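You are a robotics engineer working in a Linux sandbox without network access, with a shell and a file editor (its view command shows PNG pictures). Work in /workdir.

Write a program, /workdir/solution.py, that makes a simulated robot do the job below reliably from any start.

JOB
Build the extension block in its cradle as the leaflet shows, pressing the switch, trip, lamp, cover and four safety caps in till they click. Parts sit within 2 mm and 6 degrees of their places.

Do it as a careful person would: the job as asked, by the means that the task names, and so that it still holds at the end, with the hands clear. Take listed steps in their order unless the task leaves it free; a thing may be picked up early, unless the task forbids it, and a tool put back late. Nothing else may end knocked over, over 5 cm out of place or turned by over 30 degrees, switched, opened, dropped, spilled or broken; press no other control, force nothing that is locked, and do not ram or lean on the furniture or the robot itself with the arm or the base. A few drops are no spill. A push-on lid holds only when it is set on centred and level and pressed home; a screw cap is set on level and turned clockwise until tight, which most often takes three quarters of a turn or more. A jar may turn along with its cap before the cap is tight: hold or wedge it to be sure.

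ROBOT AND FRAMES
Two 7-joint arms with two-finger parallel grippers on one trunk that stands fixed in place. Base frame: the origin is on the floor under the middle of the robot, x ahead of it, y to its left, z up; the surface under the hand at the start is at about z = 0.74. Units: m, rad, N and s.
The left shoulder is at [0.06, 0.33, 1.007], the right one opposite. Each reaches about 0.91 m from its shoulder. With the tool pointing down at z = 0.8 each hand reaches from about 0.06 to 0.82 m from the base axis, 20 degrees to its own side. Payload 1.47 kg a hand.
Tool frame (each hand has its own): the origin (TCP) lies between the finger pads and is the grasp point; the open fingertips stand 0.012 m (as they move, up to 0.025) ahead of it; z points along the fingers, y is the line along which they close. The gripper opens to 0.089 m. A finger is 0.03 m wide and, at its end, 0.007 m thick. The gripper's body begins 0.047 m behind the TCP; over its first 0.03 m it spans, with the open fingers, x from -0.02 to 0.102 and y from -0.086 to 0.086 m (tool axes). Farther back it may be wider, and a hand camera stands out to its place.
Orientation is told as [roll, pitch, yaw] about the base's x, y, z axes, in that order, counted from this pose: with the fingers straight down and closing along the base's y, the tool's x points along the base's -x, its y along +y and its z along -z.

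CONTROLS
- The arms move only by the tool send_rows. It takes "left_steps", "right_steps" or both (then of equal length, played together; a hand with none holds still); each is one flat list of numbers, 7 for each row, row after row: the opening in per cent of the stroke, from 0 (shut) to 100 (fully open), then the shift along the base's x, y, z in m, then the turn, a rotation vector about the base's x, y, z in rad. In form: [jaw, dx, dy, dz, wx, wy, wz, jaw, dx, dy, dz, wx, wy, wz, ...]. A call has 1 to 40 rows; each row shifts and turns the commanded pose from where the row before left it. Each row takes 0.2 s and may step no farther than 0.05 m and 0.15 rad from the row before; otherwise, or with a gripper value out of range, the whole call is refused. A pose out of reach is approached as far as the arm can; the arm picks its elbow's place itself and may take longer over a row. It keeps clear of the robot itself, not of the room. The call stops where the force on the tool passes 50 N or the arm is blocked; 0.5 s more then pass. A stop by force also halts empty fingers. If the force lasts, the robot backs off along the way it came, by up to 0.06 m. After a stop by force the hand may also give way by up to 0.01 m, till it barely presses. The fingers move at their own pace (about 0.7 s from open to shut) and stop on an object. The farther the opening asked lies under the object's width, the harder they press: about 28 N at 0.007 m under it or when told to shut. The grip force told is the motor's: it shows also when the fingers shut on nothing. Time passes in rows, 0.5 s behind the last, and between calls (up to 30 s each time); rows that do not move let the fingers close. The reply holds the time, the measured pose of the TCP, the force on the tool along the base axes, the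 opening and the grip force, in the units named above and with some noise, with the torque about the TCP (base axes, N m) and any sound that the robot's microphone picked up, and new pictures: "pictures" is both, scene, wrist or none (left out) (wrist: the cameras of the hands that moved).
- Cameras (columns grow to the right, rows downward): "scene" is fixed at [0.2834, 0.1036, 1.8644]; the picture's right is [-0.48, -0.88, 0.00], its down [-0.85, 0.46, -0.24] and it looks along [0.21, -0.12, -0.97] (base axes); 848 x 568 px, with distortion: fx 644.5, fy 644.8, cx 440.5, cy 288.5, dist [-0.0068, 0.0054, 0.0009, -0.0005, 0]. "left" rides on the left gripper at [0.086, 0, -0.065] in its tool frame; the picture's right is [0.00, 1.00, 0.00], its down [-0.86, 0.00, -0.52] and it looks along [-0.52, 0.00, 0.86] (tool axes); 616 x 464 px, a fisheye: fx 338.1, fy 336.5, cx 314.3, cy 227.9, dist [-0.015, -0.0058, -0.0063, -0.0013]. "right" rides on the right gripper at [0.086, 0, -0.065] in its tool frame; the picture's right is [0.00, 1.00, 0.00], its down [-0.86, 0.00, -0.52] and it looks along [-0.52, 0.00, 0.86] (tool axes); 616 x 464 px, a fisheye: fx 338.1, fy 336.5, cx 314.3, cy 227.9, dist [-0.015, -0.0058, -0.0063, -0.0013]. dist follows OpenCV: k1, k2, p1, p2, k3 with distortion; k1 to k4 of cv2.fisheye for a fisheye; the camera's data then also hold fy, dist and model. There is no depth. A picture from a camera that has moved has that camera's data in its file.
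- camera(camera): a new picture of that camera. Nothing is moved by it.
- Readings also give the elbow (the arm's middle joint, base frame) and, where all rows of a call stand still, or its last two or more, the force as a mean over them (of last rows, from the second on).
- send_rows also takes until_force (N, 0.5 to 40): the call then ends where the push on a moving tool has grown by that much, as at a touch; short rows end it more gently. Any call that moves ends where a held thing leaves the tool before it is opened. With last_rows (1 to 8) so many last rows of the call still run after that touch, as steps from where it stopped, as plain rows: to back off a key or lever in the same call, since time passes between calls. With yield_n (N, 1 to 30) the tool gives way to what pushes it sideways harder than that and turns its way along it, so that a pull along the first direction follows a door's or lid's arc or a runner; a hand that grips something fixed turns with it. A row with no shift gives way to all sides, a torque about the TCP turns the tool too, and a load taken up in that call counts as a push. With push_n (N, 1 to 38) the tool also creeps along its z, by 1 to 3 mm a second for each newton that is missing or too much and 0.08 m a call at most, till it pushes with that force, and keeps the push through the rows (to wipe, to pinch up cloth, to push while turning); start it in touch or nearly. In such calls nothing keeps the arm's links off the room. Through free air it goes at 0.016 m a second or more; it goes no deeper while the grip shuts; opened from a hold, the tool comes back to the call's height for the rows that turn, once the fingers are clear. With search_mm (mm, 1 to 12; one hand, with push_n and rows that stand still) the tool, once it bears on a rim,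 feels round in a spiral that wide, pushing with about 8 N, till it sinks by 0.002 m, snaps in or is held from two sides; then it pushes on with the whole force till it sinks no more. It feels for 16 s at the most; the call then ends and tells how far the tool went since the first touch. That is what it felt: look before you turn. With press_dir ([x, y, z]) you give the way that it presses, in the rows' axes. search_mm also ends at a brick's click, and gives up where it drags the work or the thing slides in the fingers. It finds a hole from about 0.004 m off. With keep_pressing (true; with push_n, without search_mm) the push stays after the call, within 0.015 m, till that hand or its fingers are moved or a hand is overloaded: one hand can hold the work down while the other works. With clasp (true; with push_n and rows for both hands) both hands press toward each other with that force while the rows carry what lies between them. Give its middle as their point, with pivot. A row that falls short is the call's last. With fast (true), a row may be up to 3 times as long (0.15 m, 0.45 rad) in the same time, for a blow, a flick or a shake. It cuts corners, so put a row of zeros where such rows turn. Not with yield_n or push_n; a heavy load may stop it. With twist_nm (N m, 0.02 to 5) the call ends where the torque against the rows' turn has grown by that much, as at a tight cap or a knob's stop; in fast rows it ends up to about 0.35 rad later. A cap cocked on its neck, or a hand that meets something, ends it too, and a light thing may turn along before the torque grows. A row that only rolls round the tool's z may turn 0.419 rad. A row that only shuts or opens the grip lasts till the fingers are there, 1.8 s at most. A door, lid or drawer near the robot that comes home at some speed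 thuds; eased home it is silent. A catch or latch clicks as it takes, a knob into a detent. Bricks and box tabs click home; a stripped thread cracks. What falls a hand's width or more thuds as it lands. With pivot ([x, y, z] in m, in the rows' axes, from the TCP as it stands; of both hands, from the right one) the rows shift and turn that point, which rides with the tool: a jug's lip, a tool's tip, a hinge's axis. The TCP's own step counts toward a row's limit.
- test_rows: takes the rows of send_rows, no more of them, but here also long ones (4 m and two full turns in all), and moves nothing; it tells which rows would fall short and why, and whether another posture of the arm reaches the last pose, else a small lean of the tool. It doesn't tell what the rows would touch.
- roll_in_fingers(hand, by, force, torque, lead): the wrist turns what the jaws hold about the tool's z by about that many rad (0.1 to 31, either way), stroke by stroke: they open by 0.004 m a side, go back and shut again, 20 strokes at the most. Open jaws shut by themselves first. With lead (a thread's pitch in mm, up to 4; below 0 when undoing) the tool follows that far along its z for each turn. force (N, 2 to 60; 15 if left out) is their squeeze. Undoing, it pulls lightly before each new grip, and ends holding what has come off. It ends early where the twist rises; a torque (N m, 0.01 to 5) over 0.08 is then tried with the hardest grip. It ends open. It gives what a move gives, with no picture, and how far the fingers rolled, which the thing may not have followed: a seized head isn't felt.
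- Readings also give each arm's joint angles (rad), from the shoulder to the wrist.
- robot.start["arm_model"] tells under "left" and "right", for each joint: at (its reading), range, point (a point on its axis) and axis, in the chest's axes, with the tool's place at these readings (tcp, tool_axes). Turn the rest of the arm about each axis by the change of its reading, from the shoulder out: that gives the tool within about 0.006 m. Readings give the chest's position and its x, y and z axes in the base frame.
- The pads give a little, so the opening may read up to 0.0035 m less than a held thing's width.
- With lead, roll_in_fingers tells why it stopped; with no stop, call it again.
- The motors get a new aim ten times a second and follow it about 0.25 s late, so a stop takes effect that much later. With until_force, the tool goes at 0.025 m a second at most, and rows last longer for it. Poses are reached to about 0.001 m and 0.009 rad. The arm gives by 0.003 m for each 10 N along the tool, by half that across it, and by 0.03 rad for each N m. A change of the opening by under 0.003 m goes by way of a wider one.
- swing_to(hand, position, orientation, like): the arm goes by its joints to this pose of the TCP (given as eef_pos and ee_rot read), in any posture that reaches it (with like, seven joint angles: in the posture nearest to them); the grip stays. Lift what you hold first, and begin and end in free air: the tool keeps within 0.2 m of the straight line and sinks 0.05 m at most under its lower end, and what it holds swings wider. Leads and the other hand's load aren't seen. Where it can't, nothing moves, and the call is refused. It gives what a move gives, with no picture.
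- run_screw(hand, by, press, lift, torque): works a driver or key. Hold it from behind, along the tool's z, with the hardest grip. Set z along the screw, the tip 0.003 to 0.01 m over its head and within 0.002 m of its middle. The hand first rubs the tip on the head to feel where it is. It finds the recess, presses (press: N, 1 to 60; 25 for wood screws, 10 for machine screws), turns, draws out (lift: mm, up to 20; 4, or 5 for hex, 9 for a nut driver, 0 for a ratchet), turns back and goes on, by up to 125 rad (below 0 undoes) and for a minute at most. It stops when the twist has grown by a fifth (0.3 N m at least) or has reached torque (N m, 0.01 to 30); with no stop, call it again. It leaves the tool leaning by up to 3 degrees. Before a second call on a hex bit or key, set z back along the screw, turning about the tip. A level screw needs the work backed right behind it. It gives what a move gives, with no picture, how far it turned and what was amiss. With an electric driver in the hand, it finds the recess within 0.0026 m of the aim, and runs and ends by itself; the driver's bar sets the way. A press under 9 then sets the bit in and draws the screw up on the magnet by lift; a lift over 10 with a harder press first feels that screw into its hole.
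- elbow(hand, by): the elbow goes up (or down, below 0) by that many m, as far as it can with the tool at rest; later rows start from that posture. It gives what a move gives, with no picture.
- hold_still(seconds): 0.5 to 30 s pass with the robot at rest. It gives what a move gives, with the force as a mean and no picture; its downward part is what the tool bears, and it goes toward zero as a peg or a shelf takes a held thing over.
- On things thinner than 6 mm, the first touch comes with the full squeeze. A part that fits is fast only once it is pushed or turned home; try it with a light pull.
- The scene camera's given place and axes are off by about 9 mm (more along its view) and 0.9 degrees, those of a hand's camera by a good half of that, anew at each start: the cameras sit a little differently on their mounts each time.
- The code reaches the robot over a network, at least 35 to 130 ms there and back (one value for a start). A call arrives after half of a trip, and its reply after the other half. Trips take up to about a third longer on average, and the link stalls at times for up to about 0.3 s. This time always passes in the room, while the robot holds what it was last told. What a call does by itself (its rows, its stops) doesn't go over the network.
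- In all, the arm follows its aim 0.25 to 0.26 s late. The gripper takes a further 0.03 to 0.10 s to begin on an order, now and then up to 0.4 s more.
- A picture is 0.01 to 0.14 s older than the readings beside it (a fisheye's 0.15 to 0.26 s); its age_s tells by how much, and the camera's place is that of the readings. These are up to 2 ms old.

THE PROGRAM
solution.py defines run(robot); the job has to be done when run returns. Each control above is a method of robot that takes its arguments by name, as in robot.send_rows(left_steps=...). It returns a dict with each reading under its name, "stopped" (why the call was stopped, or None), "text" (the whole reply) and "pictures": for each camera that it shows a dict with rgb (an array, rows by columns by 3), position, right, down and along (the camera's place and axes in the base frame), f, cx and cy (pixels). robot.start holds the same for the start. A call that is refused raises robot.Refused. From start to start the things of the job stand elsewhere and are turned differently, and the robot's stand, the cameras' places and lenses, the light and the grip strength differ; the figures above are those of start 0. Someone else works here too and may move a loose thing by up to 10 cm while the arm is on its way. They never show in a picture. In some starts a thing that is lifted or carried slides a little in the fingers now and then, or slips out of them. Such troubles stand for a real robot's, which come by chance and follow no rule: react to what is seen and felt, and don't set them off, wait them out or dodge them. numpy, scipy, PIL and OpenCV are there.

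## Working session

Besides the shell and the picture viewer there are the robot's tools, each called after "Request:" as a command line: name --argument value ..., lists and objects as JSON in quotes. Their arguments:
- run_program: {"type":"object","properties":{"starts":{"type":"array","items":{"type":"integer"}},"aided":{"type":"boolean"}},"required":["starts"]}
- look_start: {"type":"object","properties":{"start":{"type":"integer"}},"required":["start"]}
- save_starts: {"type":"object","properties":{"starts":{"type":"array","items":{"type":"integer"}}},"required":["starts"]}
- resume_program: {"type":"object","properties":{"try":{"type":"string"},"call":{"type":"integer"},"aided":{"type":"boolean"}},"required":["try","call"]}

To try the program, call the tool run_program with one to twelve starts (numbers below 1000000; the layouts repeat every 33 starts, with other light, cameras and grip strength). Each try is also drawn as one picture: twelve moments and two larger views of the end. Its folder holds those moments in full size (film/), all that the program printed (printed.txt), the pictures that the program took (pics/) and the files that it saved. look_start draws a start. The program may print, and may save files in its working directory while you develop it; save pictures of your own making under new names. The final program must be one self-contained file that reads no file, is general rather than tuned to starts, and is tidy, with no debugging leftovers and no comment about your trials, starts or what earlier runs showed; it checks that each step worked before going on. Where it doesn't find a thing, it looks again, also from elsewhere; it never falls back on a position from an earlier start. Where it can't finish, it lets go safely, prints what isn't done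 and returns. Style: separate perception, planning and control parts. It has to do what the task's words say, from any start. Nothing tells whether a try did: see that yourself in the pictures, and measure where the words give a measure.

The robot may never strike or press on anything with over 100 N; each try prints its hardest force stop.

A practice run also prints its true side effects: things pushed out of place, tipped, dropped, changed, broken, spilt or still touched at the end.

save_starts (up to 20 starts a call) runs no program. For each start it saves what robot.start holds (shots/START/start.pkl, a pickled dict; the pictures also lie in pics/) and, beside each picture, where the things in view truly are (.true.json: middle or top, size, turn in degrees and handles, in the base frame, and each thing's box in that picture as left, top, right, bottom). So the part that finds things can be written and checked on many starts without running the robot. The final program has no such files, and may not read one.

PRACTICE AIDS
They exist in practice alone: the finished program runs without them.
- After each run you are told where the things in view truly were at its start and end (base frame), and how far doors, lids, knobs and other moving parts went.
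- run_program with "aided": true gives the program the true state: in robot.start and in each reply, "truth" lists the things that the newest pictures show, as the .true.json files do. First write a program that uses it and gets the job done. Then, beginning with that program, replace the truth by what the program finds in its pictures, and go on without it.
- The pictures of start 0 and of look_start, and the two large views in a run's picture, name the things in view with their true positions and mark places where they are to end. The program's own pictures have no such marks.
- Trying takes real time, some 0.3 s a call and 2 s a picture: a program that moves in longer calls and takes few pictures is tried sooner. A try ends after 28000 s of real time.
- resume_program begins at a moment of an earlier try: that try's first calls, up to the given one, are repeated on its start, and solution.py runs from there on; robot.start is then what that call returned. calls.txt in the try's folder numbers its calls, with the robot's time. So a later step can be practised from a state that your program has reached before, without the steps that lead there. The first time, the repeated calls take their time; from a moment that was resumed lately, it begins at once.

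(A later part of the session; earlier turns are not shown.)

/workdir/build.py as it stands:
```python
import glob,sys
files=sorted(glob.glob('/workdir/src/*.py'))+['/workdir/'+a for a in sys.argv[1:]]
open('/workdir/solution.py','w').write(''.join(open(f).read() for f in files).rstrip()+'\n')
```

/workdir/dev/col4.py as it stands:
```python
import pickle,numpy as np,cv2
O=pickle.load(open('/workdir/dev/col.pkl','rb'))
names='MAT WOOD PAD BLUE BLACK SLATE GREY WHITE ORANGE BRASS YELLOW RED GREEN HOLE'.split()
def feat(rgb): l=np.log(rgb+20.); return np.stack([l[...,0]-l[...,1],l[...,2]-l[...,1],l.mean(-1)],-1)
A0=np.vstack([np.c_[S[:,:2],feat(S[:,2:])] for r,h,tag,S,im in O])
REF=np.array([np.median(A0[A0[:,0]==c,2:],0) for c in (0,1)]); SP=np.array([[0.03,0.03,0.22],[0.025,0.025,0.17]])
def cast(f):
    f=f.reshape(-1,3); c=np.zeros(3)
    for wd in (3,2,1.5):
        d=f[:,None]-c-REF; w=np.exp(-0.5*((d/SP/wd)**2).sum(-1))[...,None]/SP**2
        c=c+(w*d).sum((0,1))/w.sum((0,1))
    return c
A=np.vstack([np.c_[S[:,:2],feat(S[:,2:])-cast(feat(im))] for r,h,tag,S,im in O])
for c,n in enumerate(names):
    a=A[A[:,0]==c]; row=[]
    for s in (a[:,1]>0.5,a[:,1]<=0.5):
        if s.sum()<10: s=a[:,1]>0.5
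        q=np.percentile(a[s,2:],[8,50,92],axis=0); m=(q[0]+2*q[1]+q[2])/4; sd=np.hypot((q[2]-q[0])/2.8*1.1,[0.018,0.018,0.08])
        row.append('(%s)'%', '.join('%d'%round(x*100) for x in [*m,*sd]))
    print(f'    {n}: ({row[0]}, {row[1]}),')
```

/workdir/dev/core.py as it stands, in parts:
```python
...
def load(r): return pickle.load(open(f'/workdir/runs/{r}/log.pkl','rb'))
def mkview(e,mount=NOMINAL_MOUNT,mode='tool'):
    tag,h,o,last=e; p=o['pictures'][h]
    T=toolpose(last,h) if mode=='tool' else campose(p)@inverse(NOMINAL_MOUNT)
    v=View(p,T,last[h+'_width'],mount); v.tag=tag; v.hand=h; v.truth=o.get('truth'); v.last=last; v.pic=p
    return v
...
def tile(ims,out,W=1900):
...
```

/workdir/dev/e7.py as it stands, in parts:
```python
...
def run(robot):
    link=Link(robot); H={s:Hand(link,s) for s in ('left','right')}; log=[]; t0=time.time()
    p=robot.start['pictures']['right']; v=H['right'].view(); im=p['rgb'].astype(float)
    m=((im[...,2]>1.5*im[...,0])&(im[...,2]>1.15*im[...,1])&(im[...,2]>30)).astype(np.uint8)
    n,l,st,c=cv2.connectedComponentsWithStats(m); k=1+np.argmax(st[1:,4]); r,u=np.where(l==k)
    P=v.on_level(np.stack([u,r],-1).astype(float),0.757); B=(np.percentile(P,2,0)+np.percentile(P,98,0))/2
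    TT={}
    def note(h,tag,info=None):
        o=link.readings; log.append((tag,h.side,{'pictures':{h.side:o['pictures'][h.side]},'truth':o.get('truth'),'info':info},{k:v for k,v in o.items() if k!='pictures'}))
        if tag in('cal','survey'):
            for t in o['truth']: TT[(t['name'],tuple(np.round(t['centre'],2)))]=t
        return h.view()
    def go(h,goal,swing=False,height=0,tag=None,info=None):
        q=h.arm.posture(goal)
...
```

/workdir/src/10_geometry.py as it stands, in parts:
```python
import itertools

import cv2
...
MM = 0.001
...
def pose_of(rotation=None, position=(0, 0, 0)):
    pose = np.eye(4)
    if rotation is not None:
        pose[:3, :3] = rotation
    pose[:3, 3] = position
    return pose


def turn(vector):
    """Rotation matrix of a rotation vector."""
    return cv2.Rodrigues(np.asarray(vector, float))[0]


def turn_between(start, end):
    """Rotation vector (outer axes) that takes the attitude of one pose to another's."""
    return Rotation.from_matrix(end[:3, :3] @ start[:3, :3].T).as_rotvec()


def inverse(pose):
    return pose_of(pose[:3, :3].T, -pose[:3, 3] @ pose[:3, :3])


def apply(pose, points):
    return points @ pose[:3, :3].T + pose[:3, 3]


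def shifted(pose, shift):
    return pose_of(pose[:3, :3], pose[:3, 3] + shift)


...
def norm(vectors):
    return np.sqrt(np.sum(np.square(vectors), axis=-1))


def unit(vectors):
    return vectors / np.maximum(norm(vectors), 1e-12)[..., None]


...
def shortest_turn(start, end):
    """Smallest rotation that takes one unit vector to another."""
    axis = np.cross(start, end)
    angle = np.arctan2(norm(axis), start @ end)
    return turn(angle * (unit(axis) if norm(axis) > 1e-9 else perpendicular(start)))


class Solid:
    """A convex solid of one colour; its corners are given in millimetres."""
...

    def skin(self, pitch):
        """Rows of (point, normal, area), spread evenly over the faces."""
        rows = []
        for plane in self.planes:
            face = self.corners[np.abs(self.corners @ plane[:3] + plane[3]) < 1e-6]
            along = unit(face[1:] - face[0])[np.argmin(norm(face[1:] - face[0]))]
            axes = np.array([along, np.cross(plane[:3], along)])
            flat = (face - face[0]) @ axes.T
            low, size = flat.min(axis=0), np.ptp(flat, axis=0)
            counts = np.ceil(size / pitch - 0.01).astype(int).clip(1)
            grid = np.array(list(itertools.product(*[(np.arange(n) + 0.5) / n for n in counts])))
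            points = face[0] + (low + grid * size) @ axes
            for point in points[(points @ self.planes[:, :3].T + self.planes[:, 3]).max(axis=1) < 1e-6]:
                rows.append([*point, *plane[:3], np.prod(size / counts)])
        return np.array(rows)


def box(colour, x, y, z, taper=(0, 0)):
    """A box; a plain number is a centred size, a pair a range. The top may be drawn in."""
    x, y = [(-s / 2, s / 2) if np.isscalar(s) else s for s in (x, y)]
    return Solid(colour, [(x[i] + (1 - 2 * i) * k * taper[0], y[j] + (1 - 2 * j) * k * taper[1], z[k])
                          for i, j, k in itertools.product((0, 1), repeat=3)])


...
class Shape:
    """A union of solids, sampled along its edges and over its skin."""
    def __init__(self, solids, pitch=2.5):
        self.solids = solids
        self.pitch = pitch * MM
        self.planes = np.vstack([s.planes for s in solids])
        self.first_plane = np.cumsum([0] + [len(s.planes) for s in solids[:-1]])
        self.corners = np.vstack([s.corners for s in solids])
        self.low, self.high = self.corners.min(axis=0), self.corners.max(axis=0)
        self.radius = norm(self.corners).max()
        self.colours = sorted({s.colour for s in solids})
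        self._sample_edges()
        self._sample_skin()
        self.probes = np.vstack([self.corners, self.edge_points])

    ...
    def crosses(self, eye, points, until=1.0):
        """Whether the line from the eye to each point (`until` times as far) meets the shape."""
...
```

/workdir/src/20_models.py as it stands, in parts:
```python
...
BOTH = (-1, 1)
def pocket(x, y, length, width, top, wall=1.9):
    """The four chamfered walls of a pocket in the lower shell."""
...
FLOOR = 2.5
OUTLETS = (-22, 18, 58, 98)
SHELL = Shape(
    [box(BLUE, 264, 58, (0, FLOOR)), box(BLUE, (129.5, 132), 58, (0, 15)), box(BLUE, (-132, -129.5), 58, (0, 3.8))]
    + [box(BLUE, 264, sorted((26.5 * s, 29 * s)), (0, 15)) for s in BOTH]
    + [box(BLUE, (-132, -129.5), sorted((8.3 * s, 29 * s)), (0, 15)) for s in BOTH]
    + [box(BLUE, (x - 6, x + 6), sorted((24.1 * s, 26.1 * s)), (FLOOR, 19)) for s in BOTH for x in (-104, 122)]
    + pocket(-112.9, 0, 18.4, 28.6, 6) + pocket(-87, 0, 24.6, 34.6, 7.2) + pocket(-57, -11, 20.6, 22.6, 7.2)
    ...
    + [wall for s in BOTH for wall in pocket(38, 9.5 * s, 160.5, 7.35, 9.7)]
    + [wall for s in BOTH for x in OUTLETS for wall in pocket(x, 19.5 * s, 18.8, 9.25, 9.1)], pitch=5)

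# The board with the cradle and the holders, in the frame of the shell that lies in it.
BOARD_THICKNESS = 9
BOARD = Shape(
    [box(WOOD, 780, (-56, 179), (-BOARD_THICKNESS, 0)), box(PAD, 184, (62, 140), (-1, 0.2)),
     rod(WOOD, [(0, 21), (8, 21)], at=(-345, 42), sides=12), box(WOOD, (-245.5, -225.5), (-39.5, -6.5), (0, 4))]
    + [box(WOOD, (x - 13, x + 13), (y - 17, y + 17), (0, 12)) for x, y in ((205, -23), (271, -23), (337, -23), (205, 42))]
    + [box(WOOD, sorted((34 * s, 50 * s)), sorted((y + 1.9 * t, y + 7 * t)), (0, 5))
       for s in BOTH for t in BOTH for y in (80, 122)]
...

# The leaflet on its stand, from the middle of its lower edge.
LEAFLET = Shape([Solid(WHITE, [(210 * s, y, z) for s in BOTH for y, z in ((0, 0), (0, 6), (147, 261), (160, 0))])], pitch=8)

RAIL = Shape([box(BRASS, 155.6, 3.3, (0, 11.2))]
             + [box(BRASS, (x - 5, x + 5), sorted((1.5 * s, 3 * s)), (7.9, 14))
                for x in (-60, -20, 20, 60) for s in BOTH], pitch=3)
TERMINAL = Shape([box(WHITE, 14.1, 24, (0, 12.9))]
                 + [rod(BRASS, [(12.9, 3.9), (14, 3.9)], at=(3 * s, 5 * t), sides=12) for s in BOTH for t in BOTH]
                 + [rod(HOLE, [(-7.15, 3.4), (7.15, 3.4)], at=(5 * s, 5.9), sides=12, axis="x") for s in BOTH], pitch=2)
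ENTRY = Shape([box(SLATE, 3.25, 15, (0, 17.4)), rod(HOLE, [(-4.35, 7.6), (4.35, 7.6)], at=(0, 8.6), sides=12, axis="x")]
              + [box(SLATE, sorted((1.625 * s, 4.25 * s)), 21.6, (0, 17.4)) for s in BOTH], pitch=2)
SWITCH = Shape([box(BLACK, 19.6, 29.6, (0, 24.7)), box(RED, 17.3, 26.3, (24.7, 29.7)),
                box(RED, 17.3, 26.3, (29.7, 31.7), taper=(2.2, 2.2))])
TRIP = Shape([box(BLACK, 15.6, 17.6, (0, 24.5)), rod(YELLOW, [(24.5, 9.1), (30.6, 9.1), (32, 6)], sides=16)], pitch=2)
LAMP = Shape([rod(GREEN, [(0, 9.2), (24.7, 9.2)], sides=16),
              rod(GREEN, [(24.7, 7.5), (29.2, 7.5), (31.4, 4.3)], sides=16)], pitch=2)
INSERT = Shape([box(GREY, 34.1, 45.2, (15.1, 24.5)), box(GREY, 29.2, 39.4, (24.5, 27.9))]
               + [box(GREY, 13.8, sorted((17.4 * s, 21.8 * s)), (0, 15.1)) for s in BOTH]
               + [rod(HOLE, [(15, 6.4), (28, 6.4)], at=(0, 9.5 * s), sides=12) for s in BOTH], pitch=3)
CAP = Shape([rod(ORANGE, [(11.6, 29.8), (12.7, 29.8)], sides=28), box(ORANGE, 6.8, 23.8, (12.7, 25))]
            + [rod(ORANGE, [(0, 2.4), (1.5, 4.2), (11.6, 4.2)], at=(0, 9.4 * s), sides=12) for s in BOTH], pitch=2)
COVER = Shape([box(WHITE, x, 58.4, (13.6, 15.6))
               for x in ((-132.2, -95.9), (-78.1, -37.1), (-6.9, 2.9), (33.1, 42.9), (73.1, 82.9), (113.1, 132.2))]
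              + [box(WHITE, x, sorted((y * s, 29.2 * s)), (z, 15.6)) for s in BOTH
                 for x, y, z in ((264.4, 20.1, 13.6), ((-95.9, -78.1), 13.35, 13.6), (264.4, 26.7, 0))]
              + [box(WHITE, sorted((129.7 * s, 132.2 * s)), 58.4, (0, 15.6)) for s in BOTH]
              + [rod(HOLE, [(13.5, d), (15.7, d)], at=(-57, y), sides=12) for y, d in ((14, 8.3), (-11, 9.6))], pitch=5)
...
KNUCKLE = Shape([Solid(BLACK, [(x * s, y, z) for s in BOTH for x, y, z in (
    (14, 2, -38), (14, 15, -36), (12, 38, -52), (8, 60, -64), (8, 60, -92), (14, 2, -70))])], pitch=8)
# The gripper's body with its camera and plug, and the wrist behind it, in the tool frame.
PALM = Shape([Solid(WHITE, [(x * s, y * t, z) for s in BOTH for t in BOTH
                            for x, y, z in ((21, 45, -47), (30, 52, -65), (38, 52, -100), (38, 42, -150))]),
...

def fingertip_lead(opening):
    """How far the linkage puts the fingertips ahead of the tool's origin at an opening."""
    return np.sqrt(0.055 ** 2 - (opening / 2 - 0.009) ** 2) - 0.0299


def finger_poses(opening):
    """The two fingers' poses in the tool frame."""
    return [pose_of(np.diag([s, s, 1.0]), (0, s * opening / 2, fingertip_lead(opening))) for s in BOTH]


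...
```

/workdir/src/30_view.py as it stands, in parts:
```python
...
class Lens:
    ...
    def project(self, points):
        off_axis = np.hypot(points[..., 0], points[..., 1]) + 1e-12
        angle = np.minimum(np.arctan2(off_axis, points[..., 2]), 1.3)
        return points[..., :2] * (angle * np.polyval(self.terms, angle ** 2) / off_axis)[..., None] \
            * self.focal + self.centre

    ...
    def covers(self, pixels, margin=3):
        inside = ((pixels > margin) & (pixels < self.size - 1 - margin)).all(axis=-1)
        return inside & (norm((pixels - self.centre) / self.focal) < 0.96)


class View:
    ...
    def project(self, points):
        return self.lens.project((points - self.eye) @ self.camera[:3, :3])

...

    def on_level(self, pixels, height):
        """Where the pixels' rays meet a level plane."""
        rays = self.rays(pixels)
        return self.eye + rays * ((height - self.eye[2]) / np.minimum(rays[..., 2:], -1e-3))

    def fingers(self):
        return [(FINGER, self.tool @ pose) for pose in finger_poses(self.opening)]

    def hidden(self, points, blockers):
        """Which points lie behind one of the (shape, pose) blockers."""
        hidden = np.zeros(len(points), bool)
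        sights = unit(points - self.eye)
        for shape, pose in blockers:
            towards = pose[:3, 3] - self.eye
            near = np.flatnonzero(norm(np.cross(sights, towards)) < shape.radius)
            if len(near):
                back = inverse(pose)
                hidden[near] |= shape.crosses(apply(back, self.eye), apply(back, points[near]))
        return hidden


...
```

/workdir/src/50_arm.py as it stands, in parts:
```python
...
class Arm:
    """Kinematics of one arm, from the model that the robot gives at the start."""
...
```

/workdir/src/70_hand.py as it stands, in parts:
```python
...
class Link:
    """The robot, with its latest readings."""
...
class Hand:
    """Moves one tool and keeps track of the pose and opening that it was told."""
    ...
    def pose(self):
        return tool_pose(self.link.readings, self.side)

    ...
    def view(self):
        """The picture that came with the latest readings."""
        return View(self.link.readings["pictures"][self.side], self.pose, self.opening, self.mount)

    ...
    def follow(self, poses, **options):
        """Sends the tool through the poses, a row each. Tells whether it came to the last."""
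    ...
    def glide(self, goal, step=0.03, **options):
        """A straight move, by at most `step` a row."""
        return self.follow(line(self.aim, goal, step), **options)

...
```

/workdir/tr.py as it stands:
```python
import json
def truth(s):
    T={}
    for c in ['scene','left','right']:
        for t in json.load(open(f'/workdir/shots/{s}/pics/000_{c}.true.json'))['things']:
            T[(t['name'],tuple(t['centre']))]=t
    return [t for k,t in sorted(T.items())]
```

View /workdir/runs/011_start6/film.png

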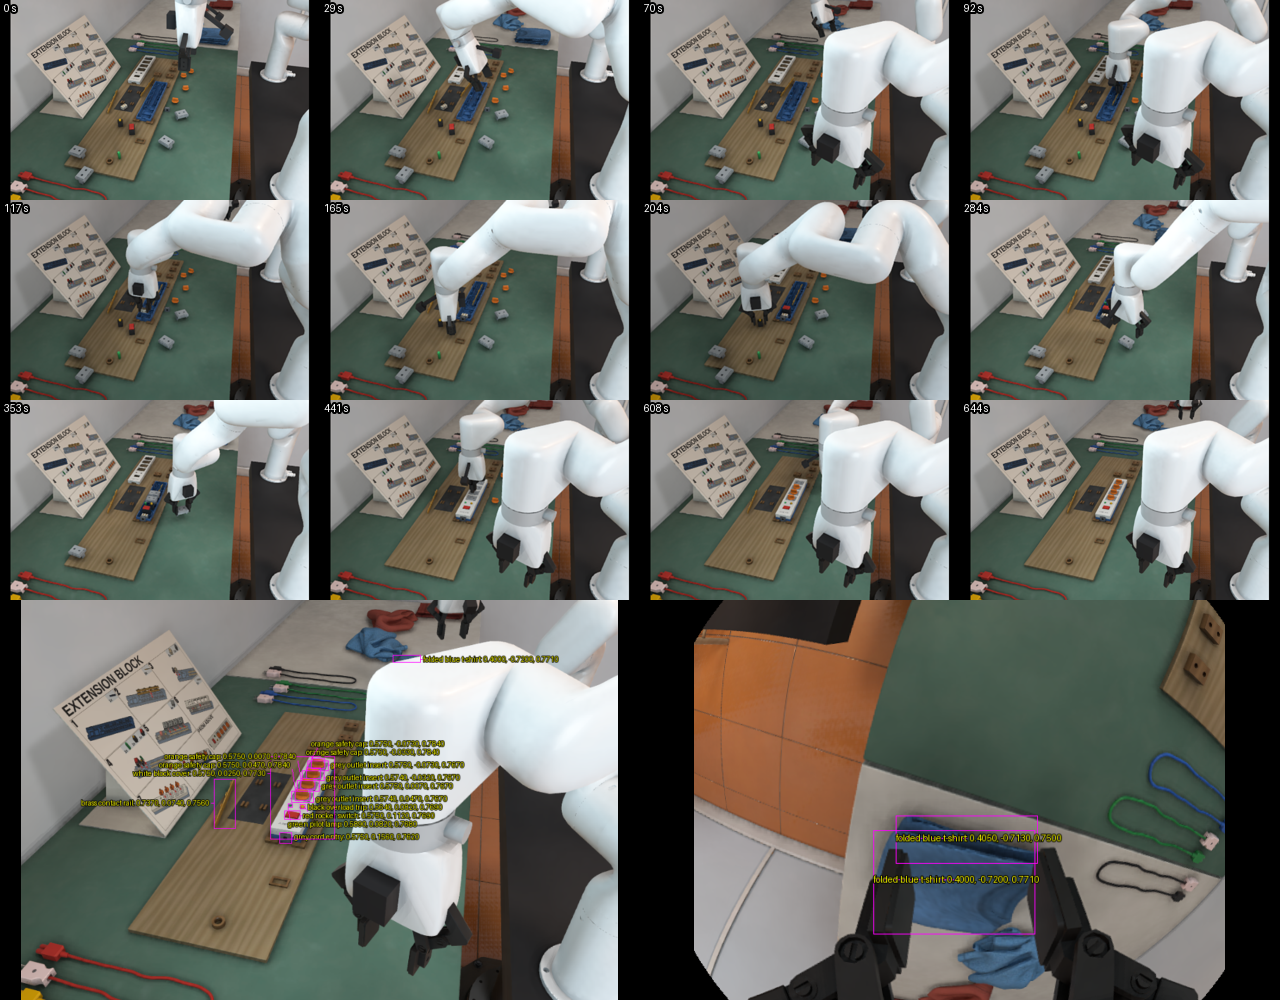

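```bash
cd /workdir && sed -n '95,125p' runs/011_start6/calls.txt | cut -c1-260; grep -i -c 'click\|sound\|heard' runs/011_start6/calls.txt; python - <<'E'
exec(open('/workdir/dev/core.py').read())
L=load('011_start6')
for e in L:
    if e[0]=='pressed': print(e[3]['text']); print(e[3].keys()); break
import collections
c=collections.Counter()
for e in L:
    for l in e[3]['text'].split('\n'): c[l.split(':')[0][:60]]+=1
print(c)
E
```

```text
95 150.9 s send_rows
96 151.7 s send_rows
97 152.4 s send_rows
98 153.2 s send_rows
99 153.9 s send_rows
100 155.7 s send_rows
101 156.9 s send_rows
102 157.6 s send_rows
103 162.5 s send_rows
104 163.7 s send_rows
105 164.9 s send_rows
106 166.0 s send_rows
107 166.8 s send_rows
108 167.9 s send_rows
109 172.7 s send_rows
110 173.7 s send_rows
111 175.9 s send_rows
112 176.6 s send_rows
113 177.4 s send_rows
114 178.1 s send_rows
115 178.9 s send_rows
116 179.6 s send_rows
117 180.3 s send_rows
118 181.1 s send_rows
119 181.8 s send_rows
120 182.6 s send_rows
121 183.3 s send_rows
122 184.1 s send_rows
123 185.4 s send_rows
124 186.6 s send_rows
125 187.3 s send_rows
0
clock: 198.9
left_eef_pos: [0.5739, 0.1132, 0.8486]
left_ee_rot: [0.002, 0.0, 1.569]
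left_wrist_force: [-0.3, -0.8, 0.3]
left_mean force: [-0.38, -0.01, -0.05]
left_moment: [0.01, -0.01, 0.0]
left_width: 0.0498
left_grip_force: 0.0
left_joint angles: [-0.176, 0.517, 0.661, 1.822, -0.387, 0.935, -0.918]
left_elbow: [0.2437, 0.3296, 1.2421]
right_eef_pos: [0.33, -0.4998, 0.9699]
right_ee_rot: [0.0, 0.0, -1.197]
right_wrist_force: [-0.1, 0.1, 1.4]
right_mean force: [0.02, 0.11, 0.1]
right_moment: [-0.05, 0.02, -0.02]
right_width: 0.0108
right_grip_force: 0.0
right_joint angles: [-0.583, -0.525, 0.017, 2.519, 0.01, 1.147, -2.515]
right_elbow: [-0.0232, -0.2734, 1.2875]
left joints allow a turn about the tool's z of: [2.443, -4.363]
chest position: [0.0002, 0.0001, 1.007]
chest axes: [[1.0, 0.0, 0.0], [0.0, 1.0, 0.0], [0.0, 0.0, 1.0]]
dict_keys(['stopped', 'text', 'clock', 'left_eef_pos', 'left_ee_rot', 'left_wrist_force', 'left_mean force', 'left_moment', 'left_width', 'left_grip_force', 'left_joint angles', 'left_elbow', 'right_eef_pos', 'right_ee_rot', 'right_wrist_force', 'right_mean force', 'right_moment', 'right_width', 'right_grip_force', 'right_joint angles', 'right_elbow', "left joints allow a turn about the tool's z of", 'chest position', 'chest axes', 'truth'])
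Counter({'clock': 100, 'left_eef_pos': 100, 'left_ee_rot': 100, 'left_wrist_force': 100, 'left_mean force': 100, 'left_moment': 100, 'left_width': 100, 'left_grip_force': 100, 'left_joint angles': 100, 'left_elbow': 100, 'right_eef_pos': 100, 'right_ee_rot': 100, 'right_wrist_force': 100, 'right_mean force': 100, 'right_moment': 100, 'right_width': 100, 'right_grip_force': 100, 'right_joint angles': 100, 'right_elbow': 100, 'chest position': 100, 'chest axes': 100, "left joints allow a turn about the tool's z of": 63, "right joints allow a turn about the tool's z of": 37})
```

```bash
cd /workdir && cat > dev/e8.py <<'E'
np.set_printoptions(precision=2,suppress=True,linewidth=200)
def run(robot):
    link=Link(robot); 
    Arm.__init__=lambda *a:None
    h=Hand(link,'left'); h.jaw=0
    def rep(tag):
        o=link.readings
        print(tag,h.pose[:3,3]*1000,'aim',h.aim[2,3].round(4),'F',h.force,'w',h.opening,o['stopped'],[l for l in o['text'].split('\n') if not l.startswith(('left','right','chest','clock'))],[k for k in o if not k.startswith(('left','right','chest','clock','text','stopped','truth'))])
    rep('start'); z0=h.aim[2,3]
    h.glide(shifted(h.aim,-Z*0.02),0.01); rep('a')
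    for k in range(14):
        h.follow([shifted(h.aim,-Z*0.001)]); rep('step')
    for k in range(8):
        h.follow([shifted(h.aim,Z*0.001)]); rep('up')
    for k in range(3):
        h.follow([shifted(h.aim,-Z*0.001)]); rep('step')
    h.follow([h.aim]*10,push_n=20); h.aim=h.pose; rep('push20')
    h.follow([h.aim]*10,push_n=35); h.aim=h.pose; rep('push35')
    for k in range(8):
        h.follow([shifted(h.aim,Z*0.001)]); rep('up')
E
python build.py dev/e8.py
```

```text
(no output)
```

Request:
resume_program --try "011_start6" --call 109 --aided true

```text
start 6: the program ran to its end; ended at 203 s after 36 calls; force stops 0; side effects: xb switch is still touched; picture: runs/012_start6/film.png
truly, at the start (base frame, m): brass contact rail middle [0.736, 0.074, 0.756], turned 100.0 degrees; brass contact rail middle [0.627, -0.064, 0.756], turned -95.0 degrees; white terminal block middle [0.675, 0.1, 0.756], turned -25.0 degrees; grey cord entry middle [0.502, 0.064, 0.749], turned -82.0 degrees; grey outlet insert middle [0.459, 0.249, 0.755], turned -116.0 degrees; grey outlet insert middle [0.664, 0.439, 0.755], turned -9.0 degrees; grey outlet insert middle [0.438, 0.093, 0.755], turned 126.0 degrees; grey outlet insert middle [0.725, 0.371, 0.764], turned -98.0 degrees; red rocker switch middle [0.593, 0.225, 0.765], turned 21.0 degrees; black overload trip middle [0.647, 0.202, 0.765], turned -67.0 degrees; green pilot lamp middle [0.59, 0.348, 0.765], turned -166.0 degrees; white block cover middle [0.7, -0.215, 0.757], turned -90.0 degrees; orange safety cap middle [0.46, -0.257, 0.753], turned -106.0 degrees; orange safety cap middle [0.483, 0.003, 0.753], turned 88.0 degrees; orange safety cap middle [0.488, -0.206, 0.753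], turned -87.0 degrees; orange safety cap middle [0.458, -0.1, 0.753], turned -70.0 degrees
truly, at the end (base frame, m): brass contact rail middle [0.737, 0.074, 0.756], turned 100.0 degrees; brass contact rail middle [0.565, -0.014, 0.759], turned -90.0 degrees; white terminal block middle [0.574, 0.137, 0.759], turned -90.0 degrees; grey cord entry middle [0.574, 0.155, 0.762], turned -90.0 degrees; grey outlet insert middle [0.459, 0.249, 0.755], turned -116.0 degrees; grey outlet insert middle [0.664, 0.439, 0.755], turned -9.0 degrees; grey outlet insert middle [0.438, 0.093, 0.755], turned 126.0 degrees; grey outlet insert middle [0.726, 0.371, 0.764], turned -98.0 degrees; red rocker switch middle [0.574, 0.111, 0.768], turned -90.0 degrees; black overload trip middle [0.648, 0.202, 0.765], turned -67.0 degrees; green pilot lamp middle [0.591, 0.348, 0.765], turned -166.0 degrees; white block cover middle [0.701, -0.215, 0.757], turned -90.0 degrees; orange safety cap middle [0.46, -0.257, 0.753], turned -106.0 degrees; orange safety cap middle [0.483, 0.003, 0.753], turned 88.0 degrees; orange safety cap middle [0.488, -0.206, 0.753], turned -87.0 degrees; orange safety cap middle [0.458, -0.1, 0.753], turned -70.0 degrees
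04 F [ 0.  -0.1  0.7] w 0.0299 None [] ['pictures']
step [573.7 111.4 802.6] aim 0.803 F [ 0.3 -0.7  0.7] w 0.0299 None [] ['pictures']
step [573.7 111.4 801.3] aim 0.802 F [-0.1 -0.1 -0.7] w 0.0299 None [] ['pictures']
step [573.7 111.4 800.7] aim 0.801 F [-0.7 -0.2  0.6] w 0.0299 None [] ['pictures']
step [573.8 111.4 800.5] aim 0.8 F [-0.8  0.6  1.8] w 0.0299 None [] ['pictures']
step [573.6 111.9 799.4] aim 0.799 F [-0.4  0.8  2.6] w 0.0299 None ['heard: snap'] ['heard', 'pictures']
step [573.6 111.9 799.4] aim 0.798 F [-1.6  0.3  4.4] w 0.0299 None [] ['pictures']
step [573.6 111.9 799.4] aim 0.797 F [-2.7  1.2  6.1] w 0.0299 None [] ['pictures']
step [573.7 111.9 799.4] aim 0.796 F [-2.7  2.1  8.2] w 0.0299 None [] ['pictures']
up [573.7 111.9 799.4] aim 0.797 F [-1.1  2.   6.3] w 0.0299 None [] ['pictures']
up [573.6 111.9 799.4] aim 0.798 F [-1.1  0.8  4.6] w 0.0299 None [] ['pictures']
up [573.6 111.9 799.4] aim 0.799 F [-0.1  0.5  2.6] w 0.0299 None [] ['pictures']
up [573.6 111.9 799.4] aim 0.8 F [-0.7 -0.6  0.3] w 0.0299 None [] ['pictures']
up [573.3 112.  799.9] aim 0.801 F [ 0.7  0.4 -0.6] w 0.0299 None [] ['pictures']
up [573.3 112.1 801.6] aim 0.802 F [-0.2 -1.4 -0.6] w 0.0299 None [] ['pictures']
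up [573.3 112.  801.5] aim 0.803 F [-0.8 -0.9 -0.4] w 0.0299 None [] ['pictures']
up [573.5 112.4 802.5] aim 0.804 F [-0.1  0.4 -0.9] w 0.0299 None [] ['pictures']
step [573.5 112.4 802.3] aim 0.803 F [-0.5 -0.1 -1.3] w 0.0299 None [] ['pictures']
step [573.5 112.4 800.6] aim 0.802 F [-0.2 -0.4 -0.4] w 0.0299 None [] ['pictures']
step [573.5 112.4 800.4] aim 0.801 F [ 0.4 -0.6 -1.2] w 0.0299 None [] ['pictures']
push20 [573.6 111.8 799.2] aim 0.7992 F [-9.5  5.2 19. ] w 0.0299 None [] ['pictures']
push35 [574.  108.7 786.2] aim 0.7862 F [-13.8   4.3  29.7] w 0.0299 None [] ['pictures']
up [574.  108.7 786.2] aim 0.7872 F [-11.3   4.1  29.3] w 0.0299 None [] ['pictures']
up [574.  108.7 786.2] aim 0.7882 F [-12.6   4.9  26.7] w 0.0299 None [] ['pictures']
up [574.1 108.7 786.2] aim 0.7892 F [-10.8   3.3  25.6] w 0.0299 None [] ['pictures']
up [574.  108.7 786.2] aim 0.7902 F [-8.4  2.4 22.7] w 0.0299 None [] ['pictures']
up [574.  108.7 786.2] aim 0.7912 F [-7.9  2.3 21.4] w 0.0299 None [] ['pictures']
up [574.1 108.7 786.2] aim 0.7922 F [-7.7  1.9 18.4] w 0.0299 None [] ['pictures']
up [574.  108.7 786.2] aim 0.7932 F [-5.9  1.  17.7] w 0.0299 None [] ['pictures']
up [574.  108.8 786.2] aim 0.7942 F [-5.3  1.4 15.4] w 0.0299 None [] ['pictures']
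```

```bash
cd /workdir && python dev/col4.py && python - <<'E'
s=open('src/10_geometry.py').read()
s=s.replace('''def shifted(pose, shift):
    return pose_of(pose[:3, :3], pose[:3, 3] + shift)
''','''def apply_all(poses, points):
    """The points (one set, or one for each pose) under each of many poses."""
    return points @ np.swapaxes(poses[:, :3, :3], 1, 2) + poses[:, None, :3, 3]


def shifted(pose, shift):
    moved = pose.copy()
    moved[..., :3, 3] += shift
    return moved
''')
s=s.replace('''        self.radius = norm(self.corners).max()
''','''        self.radius = norm(self.corners).max()
        self.middle, self.size = (self.low + self.high) / 2, self.high - self.low
''')
open('src/10_geometry.py','w').write(s)
E
cat > src/25_kinds.py <<'E'
# ======================================================================================
# The parts of the job, in the leaflet's order, and where they belong in the shell
# ======================================================================================


class Kind:
    """One sort of part: its shape, the ways in which it can lie, and its seats."""

    DIRECTIONS = unit(np.array([p for p in itertools.product(range(-4, 5), repeat=3) if np.abs(p).max() == 4], float))
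    SAMPLES = 96

    def __init__(self, name, shape, seats=(), tips=(), symmetry=2, clicks=False):
        self.name, self.shape, self.clicks = name, shape, clicks
        self.seats = [pose_of(position=np.array(seat) * MM) for seat in seats]
        self.twins = np.array([pose_of(turn(Z * 2 * np.pi * k / symmetry)) for k in range(symmetry)])
        self.rests = np.array([self._rest(np.radians([*tip, 0])) for tip in ((0, 0), *tips)])

    def _rest(self, tip):
        """The part on the level z = 0, tipped about like that, with its middle over the origin."""
        faces = ConvexHull(self.shape.corners).equations
        face = faces[np.argmin(faces[:, :3] @ turn(tip)[2])]
        rotation = shortest_turn(turn(tip) @ face[:3], -Z) @ turn(tip)
        return pose_of(rotation, [*(-rotation @ self.shape.middle)[:2], -face[3]])

    @functools.cached_property
    def aspects(self):
        """For each of many directions: points spread over what is seen, their colours, and its area."""
        shape, points, colours, areas = self.shape, [], [], []
        for direction in self.DIRECTIONS:
            seen = np.flatnonzero(shape.skin_normals @ direction > 0.01)
            seen = seen[~shape.crosses(direction, shape.skin_points[seen] + 0.05 * MM * shape.skin_normals[seen])]
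            seen = seen[np.argsort(shape.skin_colours[seen] + 0.618 * seen % 1)]
            sums = np.cumsum(shape.skin_areas[seen] * (shape.skin_normals[seen] @ direction))
            chosen = seen[np.searchsorted(sums, (np.arange(self.SAMPLES) + 0.5) / self.SAMPLES * sums[-1])]
            points.append(shape.skin_points[chosen])
            colours.append(shape.skin_colours[chosen])
            areas.append(sums[-1])
        return np.array(points, np.float32), np.array(colours), np.array(areas)

    def centre(self, pose):
        return apply(pose, self.shape.middle)

    def offset(self, pose, goal):
        """Distance and angle between two poses of the part, its symmetry allowed for."""
        turns = [turn_between(pose, goal @ twin) for twin in self.twins]
        angle = np.arccos(min(1.0, pose[:3, 2] @ goal[:3, 2])) if len(turns) > 2 else norm(turns).min()
        return norm(self.centre(pose) - self.centre(goal)), angle


SHELL_KIND = Kind("shell", SHELL, symmetry=1)
LEAFLET_KIND = Kind("leaflet", LEAFLET_FOOT, symmetry=1)
ANY_SIDE = ((90, 0), (0, 90), (180, 0))
KINDS = [
    Kind("contact rail", RAIL, [(38, 9.5 * s, FLOOR) for s in BOTH], ((80, 0), (180, 0))),
    Kind("terminal block", TERMINAL, [(-113, 0, FLOOR)], ANY_SIDE),
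    Kind("cord entry", ENTRY, [(-130.75, 0, 3.8)], ANY_SIDE[:2]),
    Kind("switch", SWITCH, [(-87, 0, FLOOR)], ANY_SIDE, clicks=True),
    Kind("trip", TRIP, [(-57, -11, FLOOR)], ANY_SIDE[:2], clicks=True),
    Kind("lamp", LAMP, [(-57, 14, FLOOR)], ((0, 90),), symmetry=12, clicks=True),
    Kind("outlet insert", INSERT, [(x, 0, FLOOR) for x in OUTLETS], ((90, 0), (0, 55), (180, 0))),
    Kind("cover", COVER, [(0, 0, 15)], ((90, 0), (-90, 0), (180, 0)), symmetry=1, clicks=True),
    Kind("safety cap", CAP, [(x, 0, 21.5) for x in OUTLETS], ((0, 39), (0, 132), (102, 0), (180, 0)), clicks=True),
]


E
python - <<'E'
s=open('/workdir/src/10_geometry.py').read()
s=s.replace("import itertools\n","import functools\nimport itertools\n")
open('/workdir/src/10_geometry.py','w').write(s)
s=open('/workdir/src/20_models.py').read()
s=s.replace('''(160, 0))])], pitch=8)
''','''(160, 0))])], pitch=30)
LEAFLET_FOOT = Shape([Solid(WHITE, [(210 * s, y, z) for s in BOTH for y, z in ((0, 0), (0, 6), (30, 58), (33, 0))])], pitch=8)
''')
open('/workdir/src/20_models.py','w').write(s)
exec(open('/workdir/dev/core.py').read())
for k in KINDS+[SHELL_KIND,LEAFLET_KIND]:
    t=time.time(); k.aspects
    print(k.name,[(round(np.degrees(np.arccos(r[2,2]))),round(k.centre(r)[2]*1000,1)) for r in k.rests],len(k.shape.skin_points),len(k.shape.planes),round(time.time()-t,2))
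import resource; print(resource.getrusage(resource.RUSAGE_SELF).ru_maxrss/1e3)
from tr import truth
for s in range(33):
    for t in truth(s):
        if t['tilt']: print(s,t['name'].split()[-1],t['centre'],t['yaw'],t['tilt'],end=' | ')
E
```

```text
    MAT: ((-19, -11, 461, 3, 3, 20), (-19, -11, 461, 3, 3, 20)),
    WOOD: ((13, -23, 468, 3, 4, 19), (15, -25, 420, 8, 6, 26)),
    PAD: ((0, -1, 420, 3, 3, 16), (0, -1, 420, 3, 3, 16)),
    BLUE: ((-31, 32, 442, 6, 4, 31), (-34, 33, 411, 10, 7, 29)),
    BLACK: ((4, -5, 405, 5, 6, 18), (3, -7, 376, 6, 5, 23)),
    SLATE: ((-2, 1, 472, 3, 2, 15), (0, -2, 406, 5, 5, 37)),
    GREY: ((-2, 1, 499, 2, 2, 20), (0, -2, 454, 5, 4, 29)),
    WHITE: ((1, -4, 535, 2, 3, 17), (3, -7, 478, 5, 5, 29)),
    ORANGE: ((53, -62, 471, 5, 11, 20), (56, -73, 445, 6, 10, 22)),
    BRASS: ((19, -49, 490, 5, 9, 18), (21, -53, 433, 7, 15, 27)),
    YELLOW: ((22, -97, 470, 5, 28, 23), (24, -91, 434, 6, 29, 30)),
    RED: ((86, -10, 457, 15, 4, 18), (81, -12, 415, 18, 4, 23)),
    GREEN: ((-74, -47, 470, 11, 5, 18), (-56, -45, 407, 23, 7, 30)),
    HOLE: ((-2, 1, 428, 4, 3, 37), (5, -8, 361, 7, 8, 36)),
contact rail [(0, np.float64(7.0)), (80, np.float64(2.8)), (180, np.float64(7.0))] 852 54 0.37
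terminal block [(0, np.float64(7.0)), (90, np.float64(12.0)), (90, np.float64(7.2)), (180, np.float64(7.0))] 536 90 0.3
cord entry [(0, np.float64(8.7)), (90, np.float64(10.8)), (90, np.float64(4.4))] 504 32 0.18
switch [(0, np.float64(15.8)), (90, np.float64(14.8)), (90, np.float64(9.8)), (180, np.float64(15.8))] 686 18 0.18
trip [(0, np.float64(16.0)), (90, np.float64(8.8)), (90, np.float64(7.8))] 675 40 0.18
lamp [(0, np.float64(15.7)), (90, np.float64(4.6))] 326 52 0.13
outlet insert [(0, np.float64(14.0)), (90, np.float64(22.6)), (56, np.float64(13.5)), (180, np.float64(14.0))] 896 52 0.34
cover [(0, np.float64(7.8)), (90, np.float64(29.2)), (90, np.float64(29.2)), (180, np.float64(7.8))] 2460 112 1.64
safety cap [(0, np.float64(12.5)), (40, np.float64(10.3)), (133, np.float64(11.0)), (104, np.float64(14.5)), (180, np.float64(12.5))] 813 88 0.33
shell [(0, np.float64(9.5))] 3387 400 8.26
leaflet [(0, np.float64(29.0))] 1214 6 0.28
123.08
0 rail [0.403, 0.041, 0.752] -179.0 4 | 0 rail [0.726, -0.108, 0.743] 79.0 80 | 1 insert [0.499, 0.078, 0.759] -91.0 13 | 1 cap [0.459, -0.168, 0.753] -92.0 180 | 2 insert [0.806, 0.123, 0.759] -131.0 13 | 3 cap [0.573, -0.194, 0.76] -34.0 39 | 3 cap [0.581, -0.328, 0.76] -55.0 39 | 4 insert [0.713, 0.366, 0.759] -24.0 13 | 4 switch [0.439, 0.152, 0.755] -80.0 90 | 4 block [0.453, 0.031, 0.747] 174.0 90 | 5 trip [0.435, 0.281, 0.748] -120.0 90 | 5 rail [0.408, 0.184, 0.753] -178.0 4 | 5 insert [0.718, -0.005, 0.759] -121.0 13 | 7 rail [0.722, 0.242, 0.747] 79.0 90 | 7 insert [0.619, 0.415, 0.759] -132.0 13 | 7 cover [0.71, -0.242, 0.754] -90.0 9 | 8 insert [0.627, 0.474, 0.759] -66.0 13 | 8 switch [0.777, 0.254, 0.75] -131.0 90 | 9 trip [0.797, 0.312, 0.749] -72.0 90 | 9 cap [0.603, -0.404, 0.751] 24.0 132 | 9 block [0.764, 0.164, 0.752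] 66.0 25 | 10 trip [0.426, -0.009, 0.748] 106.0 90 | 10 insert [0.755, 0.091, 0.755] 134.0 180 | 11 trip [0.537, 0.313, 0.748] -13.0 90 | 12 insert [0.81, 0.229, 0.759] 159.0 13 | 12 cap [0.623, -0.371, 0.76] 29.0 39 | 13 insert [0.696, 0.241, 0.759] -126.0 13 | 14 rail [0.769, 0.002, 0.748] 75.0 94 | 14 insert [0.748, 0.127, 0.759] -49.0 13 | 14 insert [0.766, 0.314, 0.759] 51.0 13 | 14 cap [0.475, -0.268, 0.753] -65.0 180 | 14 switch [0.489, 0.145, 0.75] 98.0 90 | 15 insert [0.503, 0.211, 0.759] -142.0 13 | 15 insert [0.676, 0.485, 0.759] 178.0 13 | 15 insert [0.775, 0.064, 0.759] 103.0 13 | 16 trip [0.767, 0.381, 0.748] 9.0 90 | 17 rail [0.449, 0.094, 0.743] -98.0 80 | 17 insert [0.559, 0.431, 0.759] -150.0 13 | 20 insert [0.677, 0.405, 0.759] -2.0 13 | 20 cap [0.758, -0.213, 0.753] -91.0 180 | 21 lamp [0.451, -0.011, 0.745] -89.0 90 | 21 insert [0.498, 0.325, 0.759] 6.0 13 | 21 insert [0.7, 0.297, 0.759] -59.0 13 | 21 cap [0.586, -0.496, 0.751] 99.0 132 | 21 switch [0.612, 0.35, 0.75] 87.0 90 | 22 rail [0.476, 0.028, 0.752] 51.0 6 | 22 insert [0.81, 0.317, 0.755] -24.0 180 | 23 trip [0.535, 0.402, 0.748] -115.0 90 | 23 insert [0.76, 0.038, 0.759] -169.0 13 | 23 cap [0.783, -0.089, 0.754] 79.0 102 | 23 block [0.763, 0.304, 0.752] 92.0 30 | 24 cap [0.52, -0.49, 0.76] -32.0 39 | 25 cap [0.502, -0.039, 0.751] -73.0 39 | 26 insert [0.466, 0.302, 0.759] 57.0 13 | 26 cap [0.424, -0.29, 0.751] -27.0 132 | 26 switch [0.685, 0.445, 0.755] 153.0 90 | 28 rail [0.728, 0.028, 0.746] 104.0 90 | 28 switch [0.431, 0.083, 0.75] -28.0 90 | 28 cover [0.703, -0.242, 0.754] 87.0 9 | 29 insert [0.683, 0.373, 0.759] 108.0 15 | 30 entry [0.721, 0.229, 0.744] -158.0 90 | 30 insert [0.519, 0.415, 0.759] -131.0 13 | 30 cap [0.423, -0.242, 0.753] -117.0 180 | 30 switch [0.435, 0.275, 0.75] 124.0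 90 | 31 trip [0.731, 0.297, 0.749] 62.0 90 | 31 rail [0.721, 0.047, 0.743] -94.0 80 | 31 lamp [0.451, 0.239, 0.745] -90.0 90 | 31 insert [0.713, 0.177, 0.759] 103.0 13 | 32 insert [0.531, 0.437, 0.759] 164.0 13 | 32 cap [0.487, -0.38, 0.751] 174.0 39 | 32 cover [0.715, -0.262, 0.756] -9.0 4 | 
```

```bash
cd /workdir && python - <<'E'
s=open('/workdir/src/25_kinds.py').read()
s=s.replace('Kind("shell", SHELL, symmetry=1)','Kind("shell", SHELL_BULK)')
open('/workdir/src/25_kinds.py','w').write(s)
s=open('/workdir/src/20_models.py').read()
s=s.replace('''for wall in pocket(x, 19.5 * s, 18.8, 9.25, 9.1)], pitch=5)
''','''for wall in pocket(x, 19.5 * s, 18.8, 9.25, 9.1)], pitch=5)
SHELL_BULK = Shape([box(BLUE, 264, 58, (0, 15))], pitch=6)
''')
s=s.replace("BOARD_THICKNESS = 9\n","TABLE_TOP, BOARD_THICKNESS = 0.74, 9\n")
s=s.replace("""# The leaflet on its stand""","""BOARD_TOP = TABLE_TOP + BOARD_THICKNESS * MM
BOARD_SLAB, BOARD_PAD = BOARD.solids[:2]

# The leaflet on its stand""")
s=s.replace('''def fingertip_lead''','''

def fingertip_lead''').replace("\n\n\n\n\ndef fingertip","\n\n\ndef fingertip")
s=s.replace("""PALM = Shape([Solid(WHITE""","""PALM = Shape([Solid(WHITE""")
open('/workdir/src/20_models.py','w').write(s)
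s=open('/workdir/src/10_geometry.py').read()
s=s.replace('''    def skin(self, pitch):''','''    def covers(self, points):
        """Which points lie over or under the solid's bounding box."""
        return ((points[..., :2] > self.corners[:, :2].min(axis=0))
                & (points[..., :2] < self.corners[:, :2].max(axis=0))).all(axis=-1)

    def skin(self, pitch):''')
open('/workdir/src/10_geometry.py','w').write(s)
s=open('/workdir/src/30_view.py').read()
s=s.replace('''            towards = pose[:3, 3] - self.eye
            near = np.flatnonzero(norm(np.cross(sights, towards)) < shape.radius)
''','''            towards = apply(pose, shape.middle) - self.eye
            near = np.flatnonzero((sights @ towards) ** 2 > towards @ towards - shape.size @ shape.size / 4)
''')
open('/workdir/src/30_view.py','w').write(s)
E
cat > src/35_colour.py <<'E'
# ======================================================================================
# Perception: what each pixel's colour speaks for
# ======================================================================================

# For each colour, lit and shaded: mean and spread of log red/green, log blue/green and log brightness.
PALETTE = np.array([
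    ((-19, -11, 461, 3, 3, 20), (-17, -11, 425, 4, 4, 25)), ((13, -23, 468, 3, 4, 19), (15, -25, 420, 8, 6, 26)),
    ((0, -1, 420, 3, 3, 16), (0, -1, 420, 3, 3, 16)), ((-31, 32, 442, 6, 4, 31), (-34, 33, 411, 10, 7, 29)),
    ((4, -5, 405, 5, 6, 18), (3, -7, 376, 6, 5, 23)), ((-2, 1, 472, 3, 2, 15), (0, -2, 406, 5, 5, 37)),
    ((-2, 1, 499, 2, 2, 20), (0, -2, 454, 5, 4, 29)), ((1, -4, 535, 2, 3, 17), (3, -7, 478, 5, 5, 29)),
    ((53, -62, 471, 5, 11, 20), (56, -73, 445, 6, 10, 22)), ((19, -49, 490, 5, 9, 18), (21, -53, 433, 7, 15, 27)),
    ((22, -97, 470, 5, 28, 23), (24, -91, 434, 6, 29, 30)), ((86, -10, 457, 15, 4, 18), (81, -12, 415, 18, 4, 23)),
    ((-74, -47, 470, 11, 5, 18), (-56, -45, 407, 23, 7, 30)), ((-2, 1, 428, 4, 3, 37), (5, -8, 361, 7, 8, 36)),
], np.float32) / 100
ODD_COLOUR_DENSITY = 30.0


def balanced_colours(view):
    """Each pixel's hue and brightness, less the cast that the mat and the board show."""
    colours = view.smooth @ np.array([[1, 0, 1 / 3], [-1, -1, 1 / 3], [0, 1, 1 / 3]], np.float32)
    means, spreads = PALETTE[[MAT, WOOD], 0, :3], PALETTE[[MAT, WOOD], 0, 3:]
    misses, cast = colours[::6, ::6].reshape(-1, 1, 3) - means, np.zeros(3, np.float32)
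    for width in (3, 2, 1.5):
        weights = np.exp(-0.5 * norm((misses - cast) / spreads / width) ** 2)[..., None] / spreads ** 2 + 1e-9
        cast = np.sum(weights * misses, axis=(0, 1)) / weights.sum(axis=(0, 1))
    return colours - cast


def colour_density(colours, colour):
    density = 0
    for mean, spread in PALETTE[colour].reshape(2, 2, 3):
        squared = np.square(colours - mean) @ spread ** -2
        density += np.square(np.square(1 / (1 + squared / 5))) / spread.prod()
    return density


class Evidence:
    """For each pixel of a view and each colour: from -1 (the ground shows) to 1 (that colour does).

    It is 0 where the view is blocked by the hand or by a thing that is known already."""

    def __init__(self, view, shell=None):
        self.view = view
        self.rays = view.rays(np.moveaxis(np.mgrid[:view.lens.size[0]:2, :view.lens.size[1]:2].T + 0.5, 2, 2))
        colours = balanced_colours(view)
        ground = colour_density(colours, MAT) + colour_density(colours, WOOD)
        if shell is not None:
            level = apply(inverse(shell), view.on_level(self.rays, shell[2, 3]))
            ground += colour_density(colours, PAD) * self._grown(BOARD_PAD.covers(level), 3)
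            ground += colour_density(colours, BLUE) * self._grown(self._outline(SHELL_BULK, shell), 5)
        self.maps = np.zeros((len(PALETTE), *ground.shape), np.int8)
        self.maps[MAT] = 100 * (ground - ODD_COLOUR_DENSITY) / (ground + ODD_COLOUR_DENSITY)
        for colour in range(BLUE, len(PALETTE)):
            density = colour_density(colours, colour)
            self.maps[colour] = 100 * (density - ground - ODD_COLOUR_DENSITY / 2) / (density + ground + ODD_COLOUR_DENSITY)
        self.open = self._grown(view.lens.covers(np.mgrid[:view.lens.size[0]:2, :view.lens.size[1]:2].T + 0.5), 0)
        self.maps *= self.open
        self.blank(view.hand_bodies(), 3)

    def _outline(self, shape, pose):
        return self.view.hidden(self.view.eye + self.rays.reshape(-1, 3), [(shape, pose)]).reshape(self.rays.shape[:2])

    def _grown(self, coarse, margin):
        fine = cv2.resize(coarse.astype(np.uint8), self.view.lens.size.tolist(), interpolation=cv2.INTER_NEAREST)
        return cv2.dilate(fine, np.ones((2 * margin + 1, 2 * margin + 1), np.uint8)) > 0

    def blank(self, bodies, margin=2):
        for body in bodies:
            self.open &= ~self._grown(self._outline(*body), margin)
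        self.maps *= self.open

    def at(self, points, colours):
        """The evidence at the places where points are seen, and whether those are open to view."""
        column, row = np.moveaxis(np.clip(self.view.project(points) + 0.5, 0, self.view.lens.size - 1).astype(int), -1, 0)
        return self.maps[colours, row, column] / np.float32(100), self.open[row, column]

    def likeness(self, shape):
        """A map from 0 to 1 of the colours of a shape."""
        return self.maps[shape.colours].max(axis=0) / np.float32(200) + np.float32(0.5)


E
python - <<'E'
s=open('/workdir/src/35_colour.py').read()
s=s.replace("""        self.rays = view.rays(np.moveaxis(np.mgrid[:view.lens.size[0]:2, :view.lens.size[1]:2].T + 0.5, 2, 2))
""","""        coarse = np.mgrid[:view.lens.size[0]:2, :view.lens.size[1]:2].T + 0.5
        self.rays = view.rays(coarse).astype(np.float32)
""").replace("view.lens.covers(np.mgrid[:view.lens.size[0]:2, :view.lens.size[1]:2].T + 0.5)","view.lens.covers(coarse)")
open('/workdir/src/35_colour.py','w').write(s)
s=open('/workdir/src/30_view.py').read()
s=s.replace('''    def on_level(self, pixels, height):
        """Where the pixels' rays meet a level plane."""
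        rays = self.rays(pixels)
''','''    def on_level(self, rays, height):
        """Where rays meet a level plane."""
''')
s=s.replace('''    def hidden(self''','''    def hand_bodies(self):
        return self.fingers() + [(LINKAGE, self.tool @ pose) for pose in finger_poses(self.opening)]

    def hidden(self''')
open('/workdir/src/30_view.py','w').write(s)
s=open('/workdir/src/20_models.py').read()
s=s.replace("# The gripper's body with","LINKAGE = KNUCKLE\n# The gripper's body with")
open('/workdir/src/20_models.py','w').write(s)
E
sed -i 's/v.on_level(np.stack(\[u,r\],-1).astype(float),0.757)/v.on_level(v.rays(np.stack([u,r],-1).astype(float)),0.757)/' dev/cal0.py dev/e7.py dev/e6.py
cat > dev/d1.py <<'E'
exec(open('/workdir/dev/core.py').read())
C=pickle.load(open('/workdir/dev/cal3.pkl','rb'))
r='010_start21'; L=load(r); ims=[]
for i in (3,2,14,15,19,36):
    e=L[i]; M,B=C[(r,e[1])][:2]; v=mkview(e,M); t=time.time(); ev=Evidence(v,B); print(time.time()-t)
    im=v.rgb[...,::-1].copy(); im[~ev.open]=im[~ev.open]//2+np.array([0,0,100],np.uint8)
    ims.append(im[::-1,::-1])
    if i in (14,15,19):
        best=ev.maps[BLUE:].argmax(0)+BLUE; val=ev.maps[BLUE:].max(0)
        pal=np.array([(0,0,0)]*3+[(255,0,0),(128,0,128),(255,255,0),(160,160,160),(255,255,255),(0,128,255),(0,180,180),(0,255,255),(0,0,255),(0,255,0),(255,0,255)],np.uint8)
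        ims.append((pal[best]*np.clip(val/100,0,1)[...,None]).astype(np.uint8)[::-1,::-1])
tile(ims,'/workdir/v/a.png')
E
python dev/d1.py
```

```text
0.40999722480773926
0.37149477005004883
0.37692689895629883
0.3640446662902832
0.34775614738464355
0.40053272247314453
```

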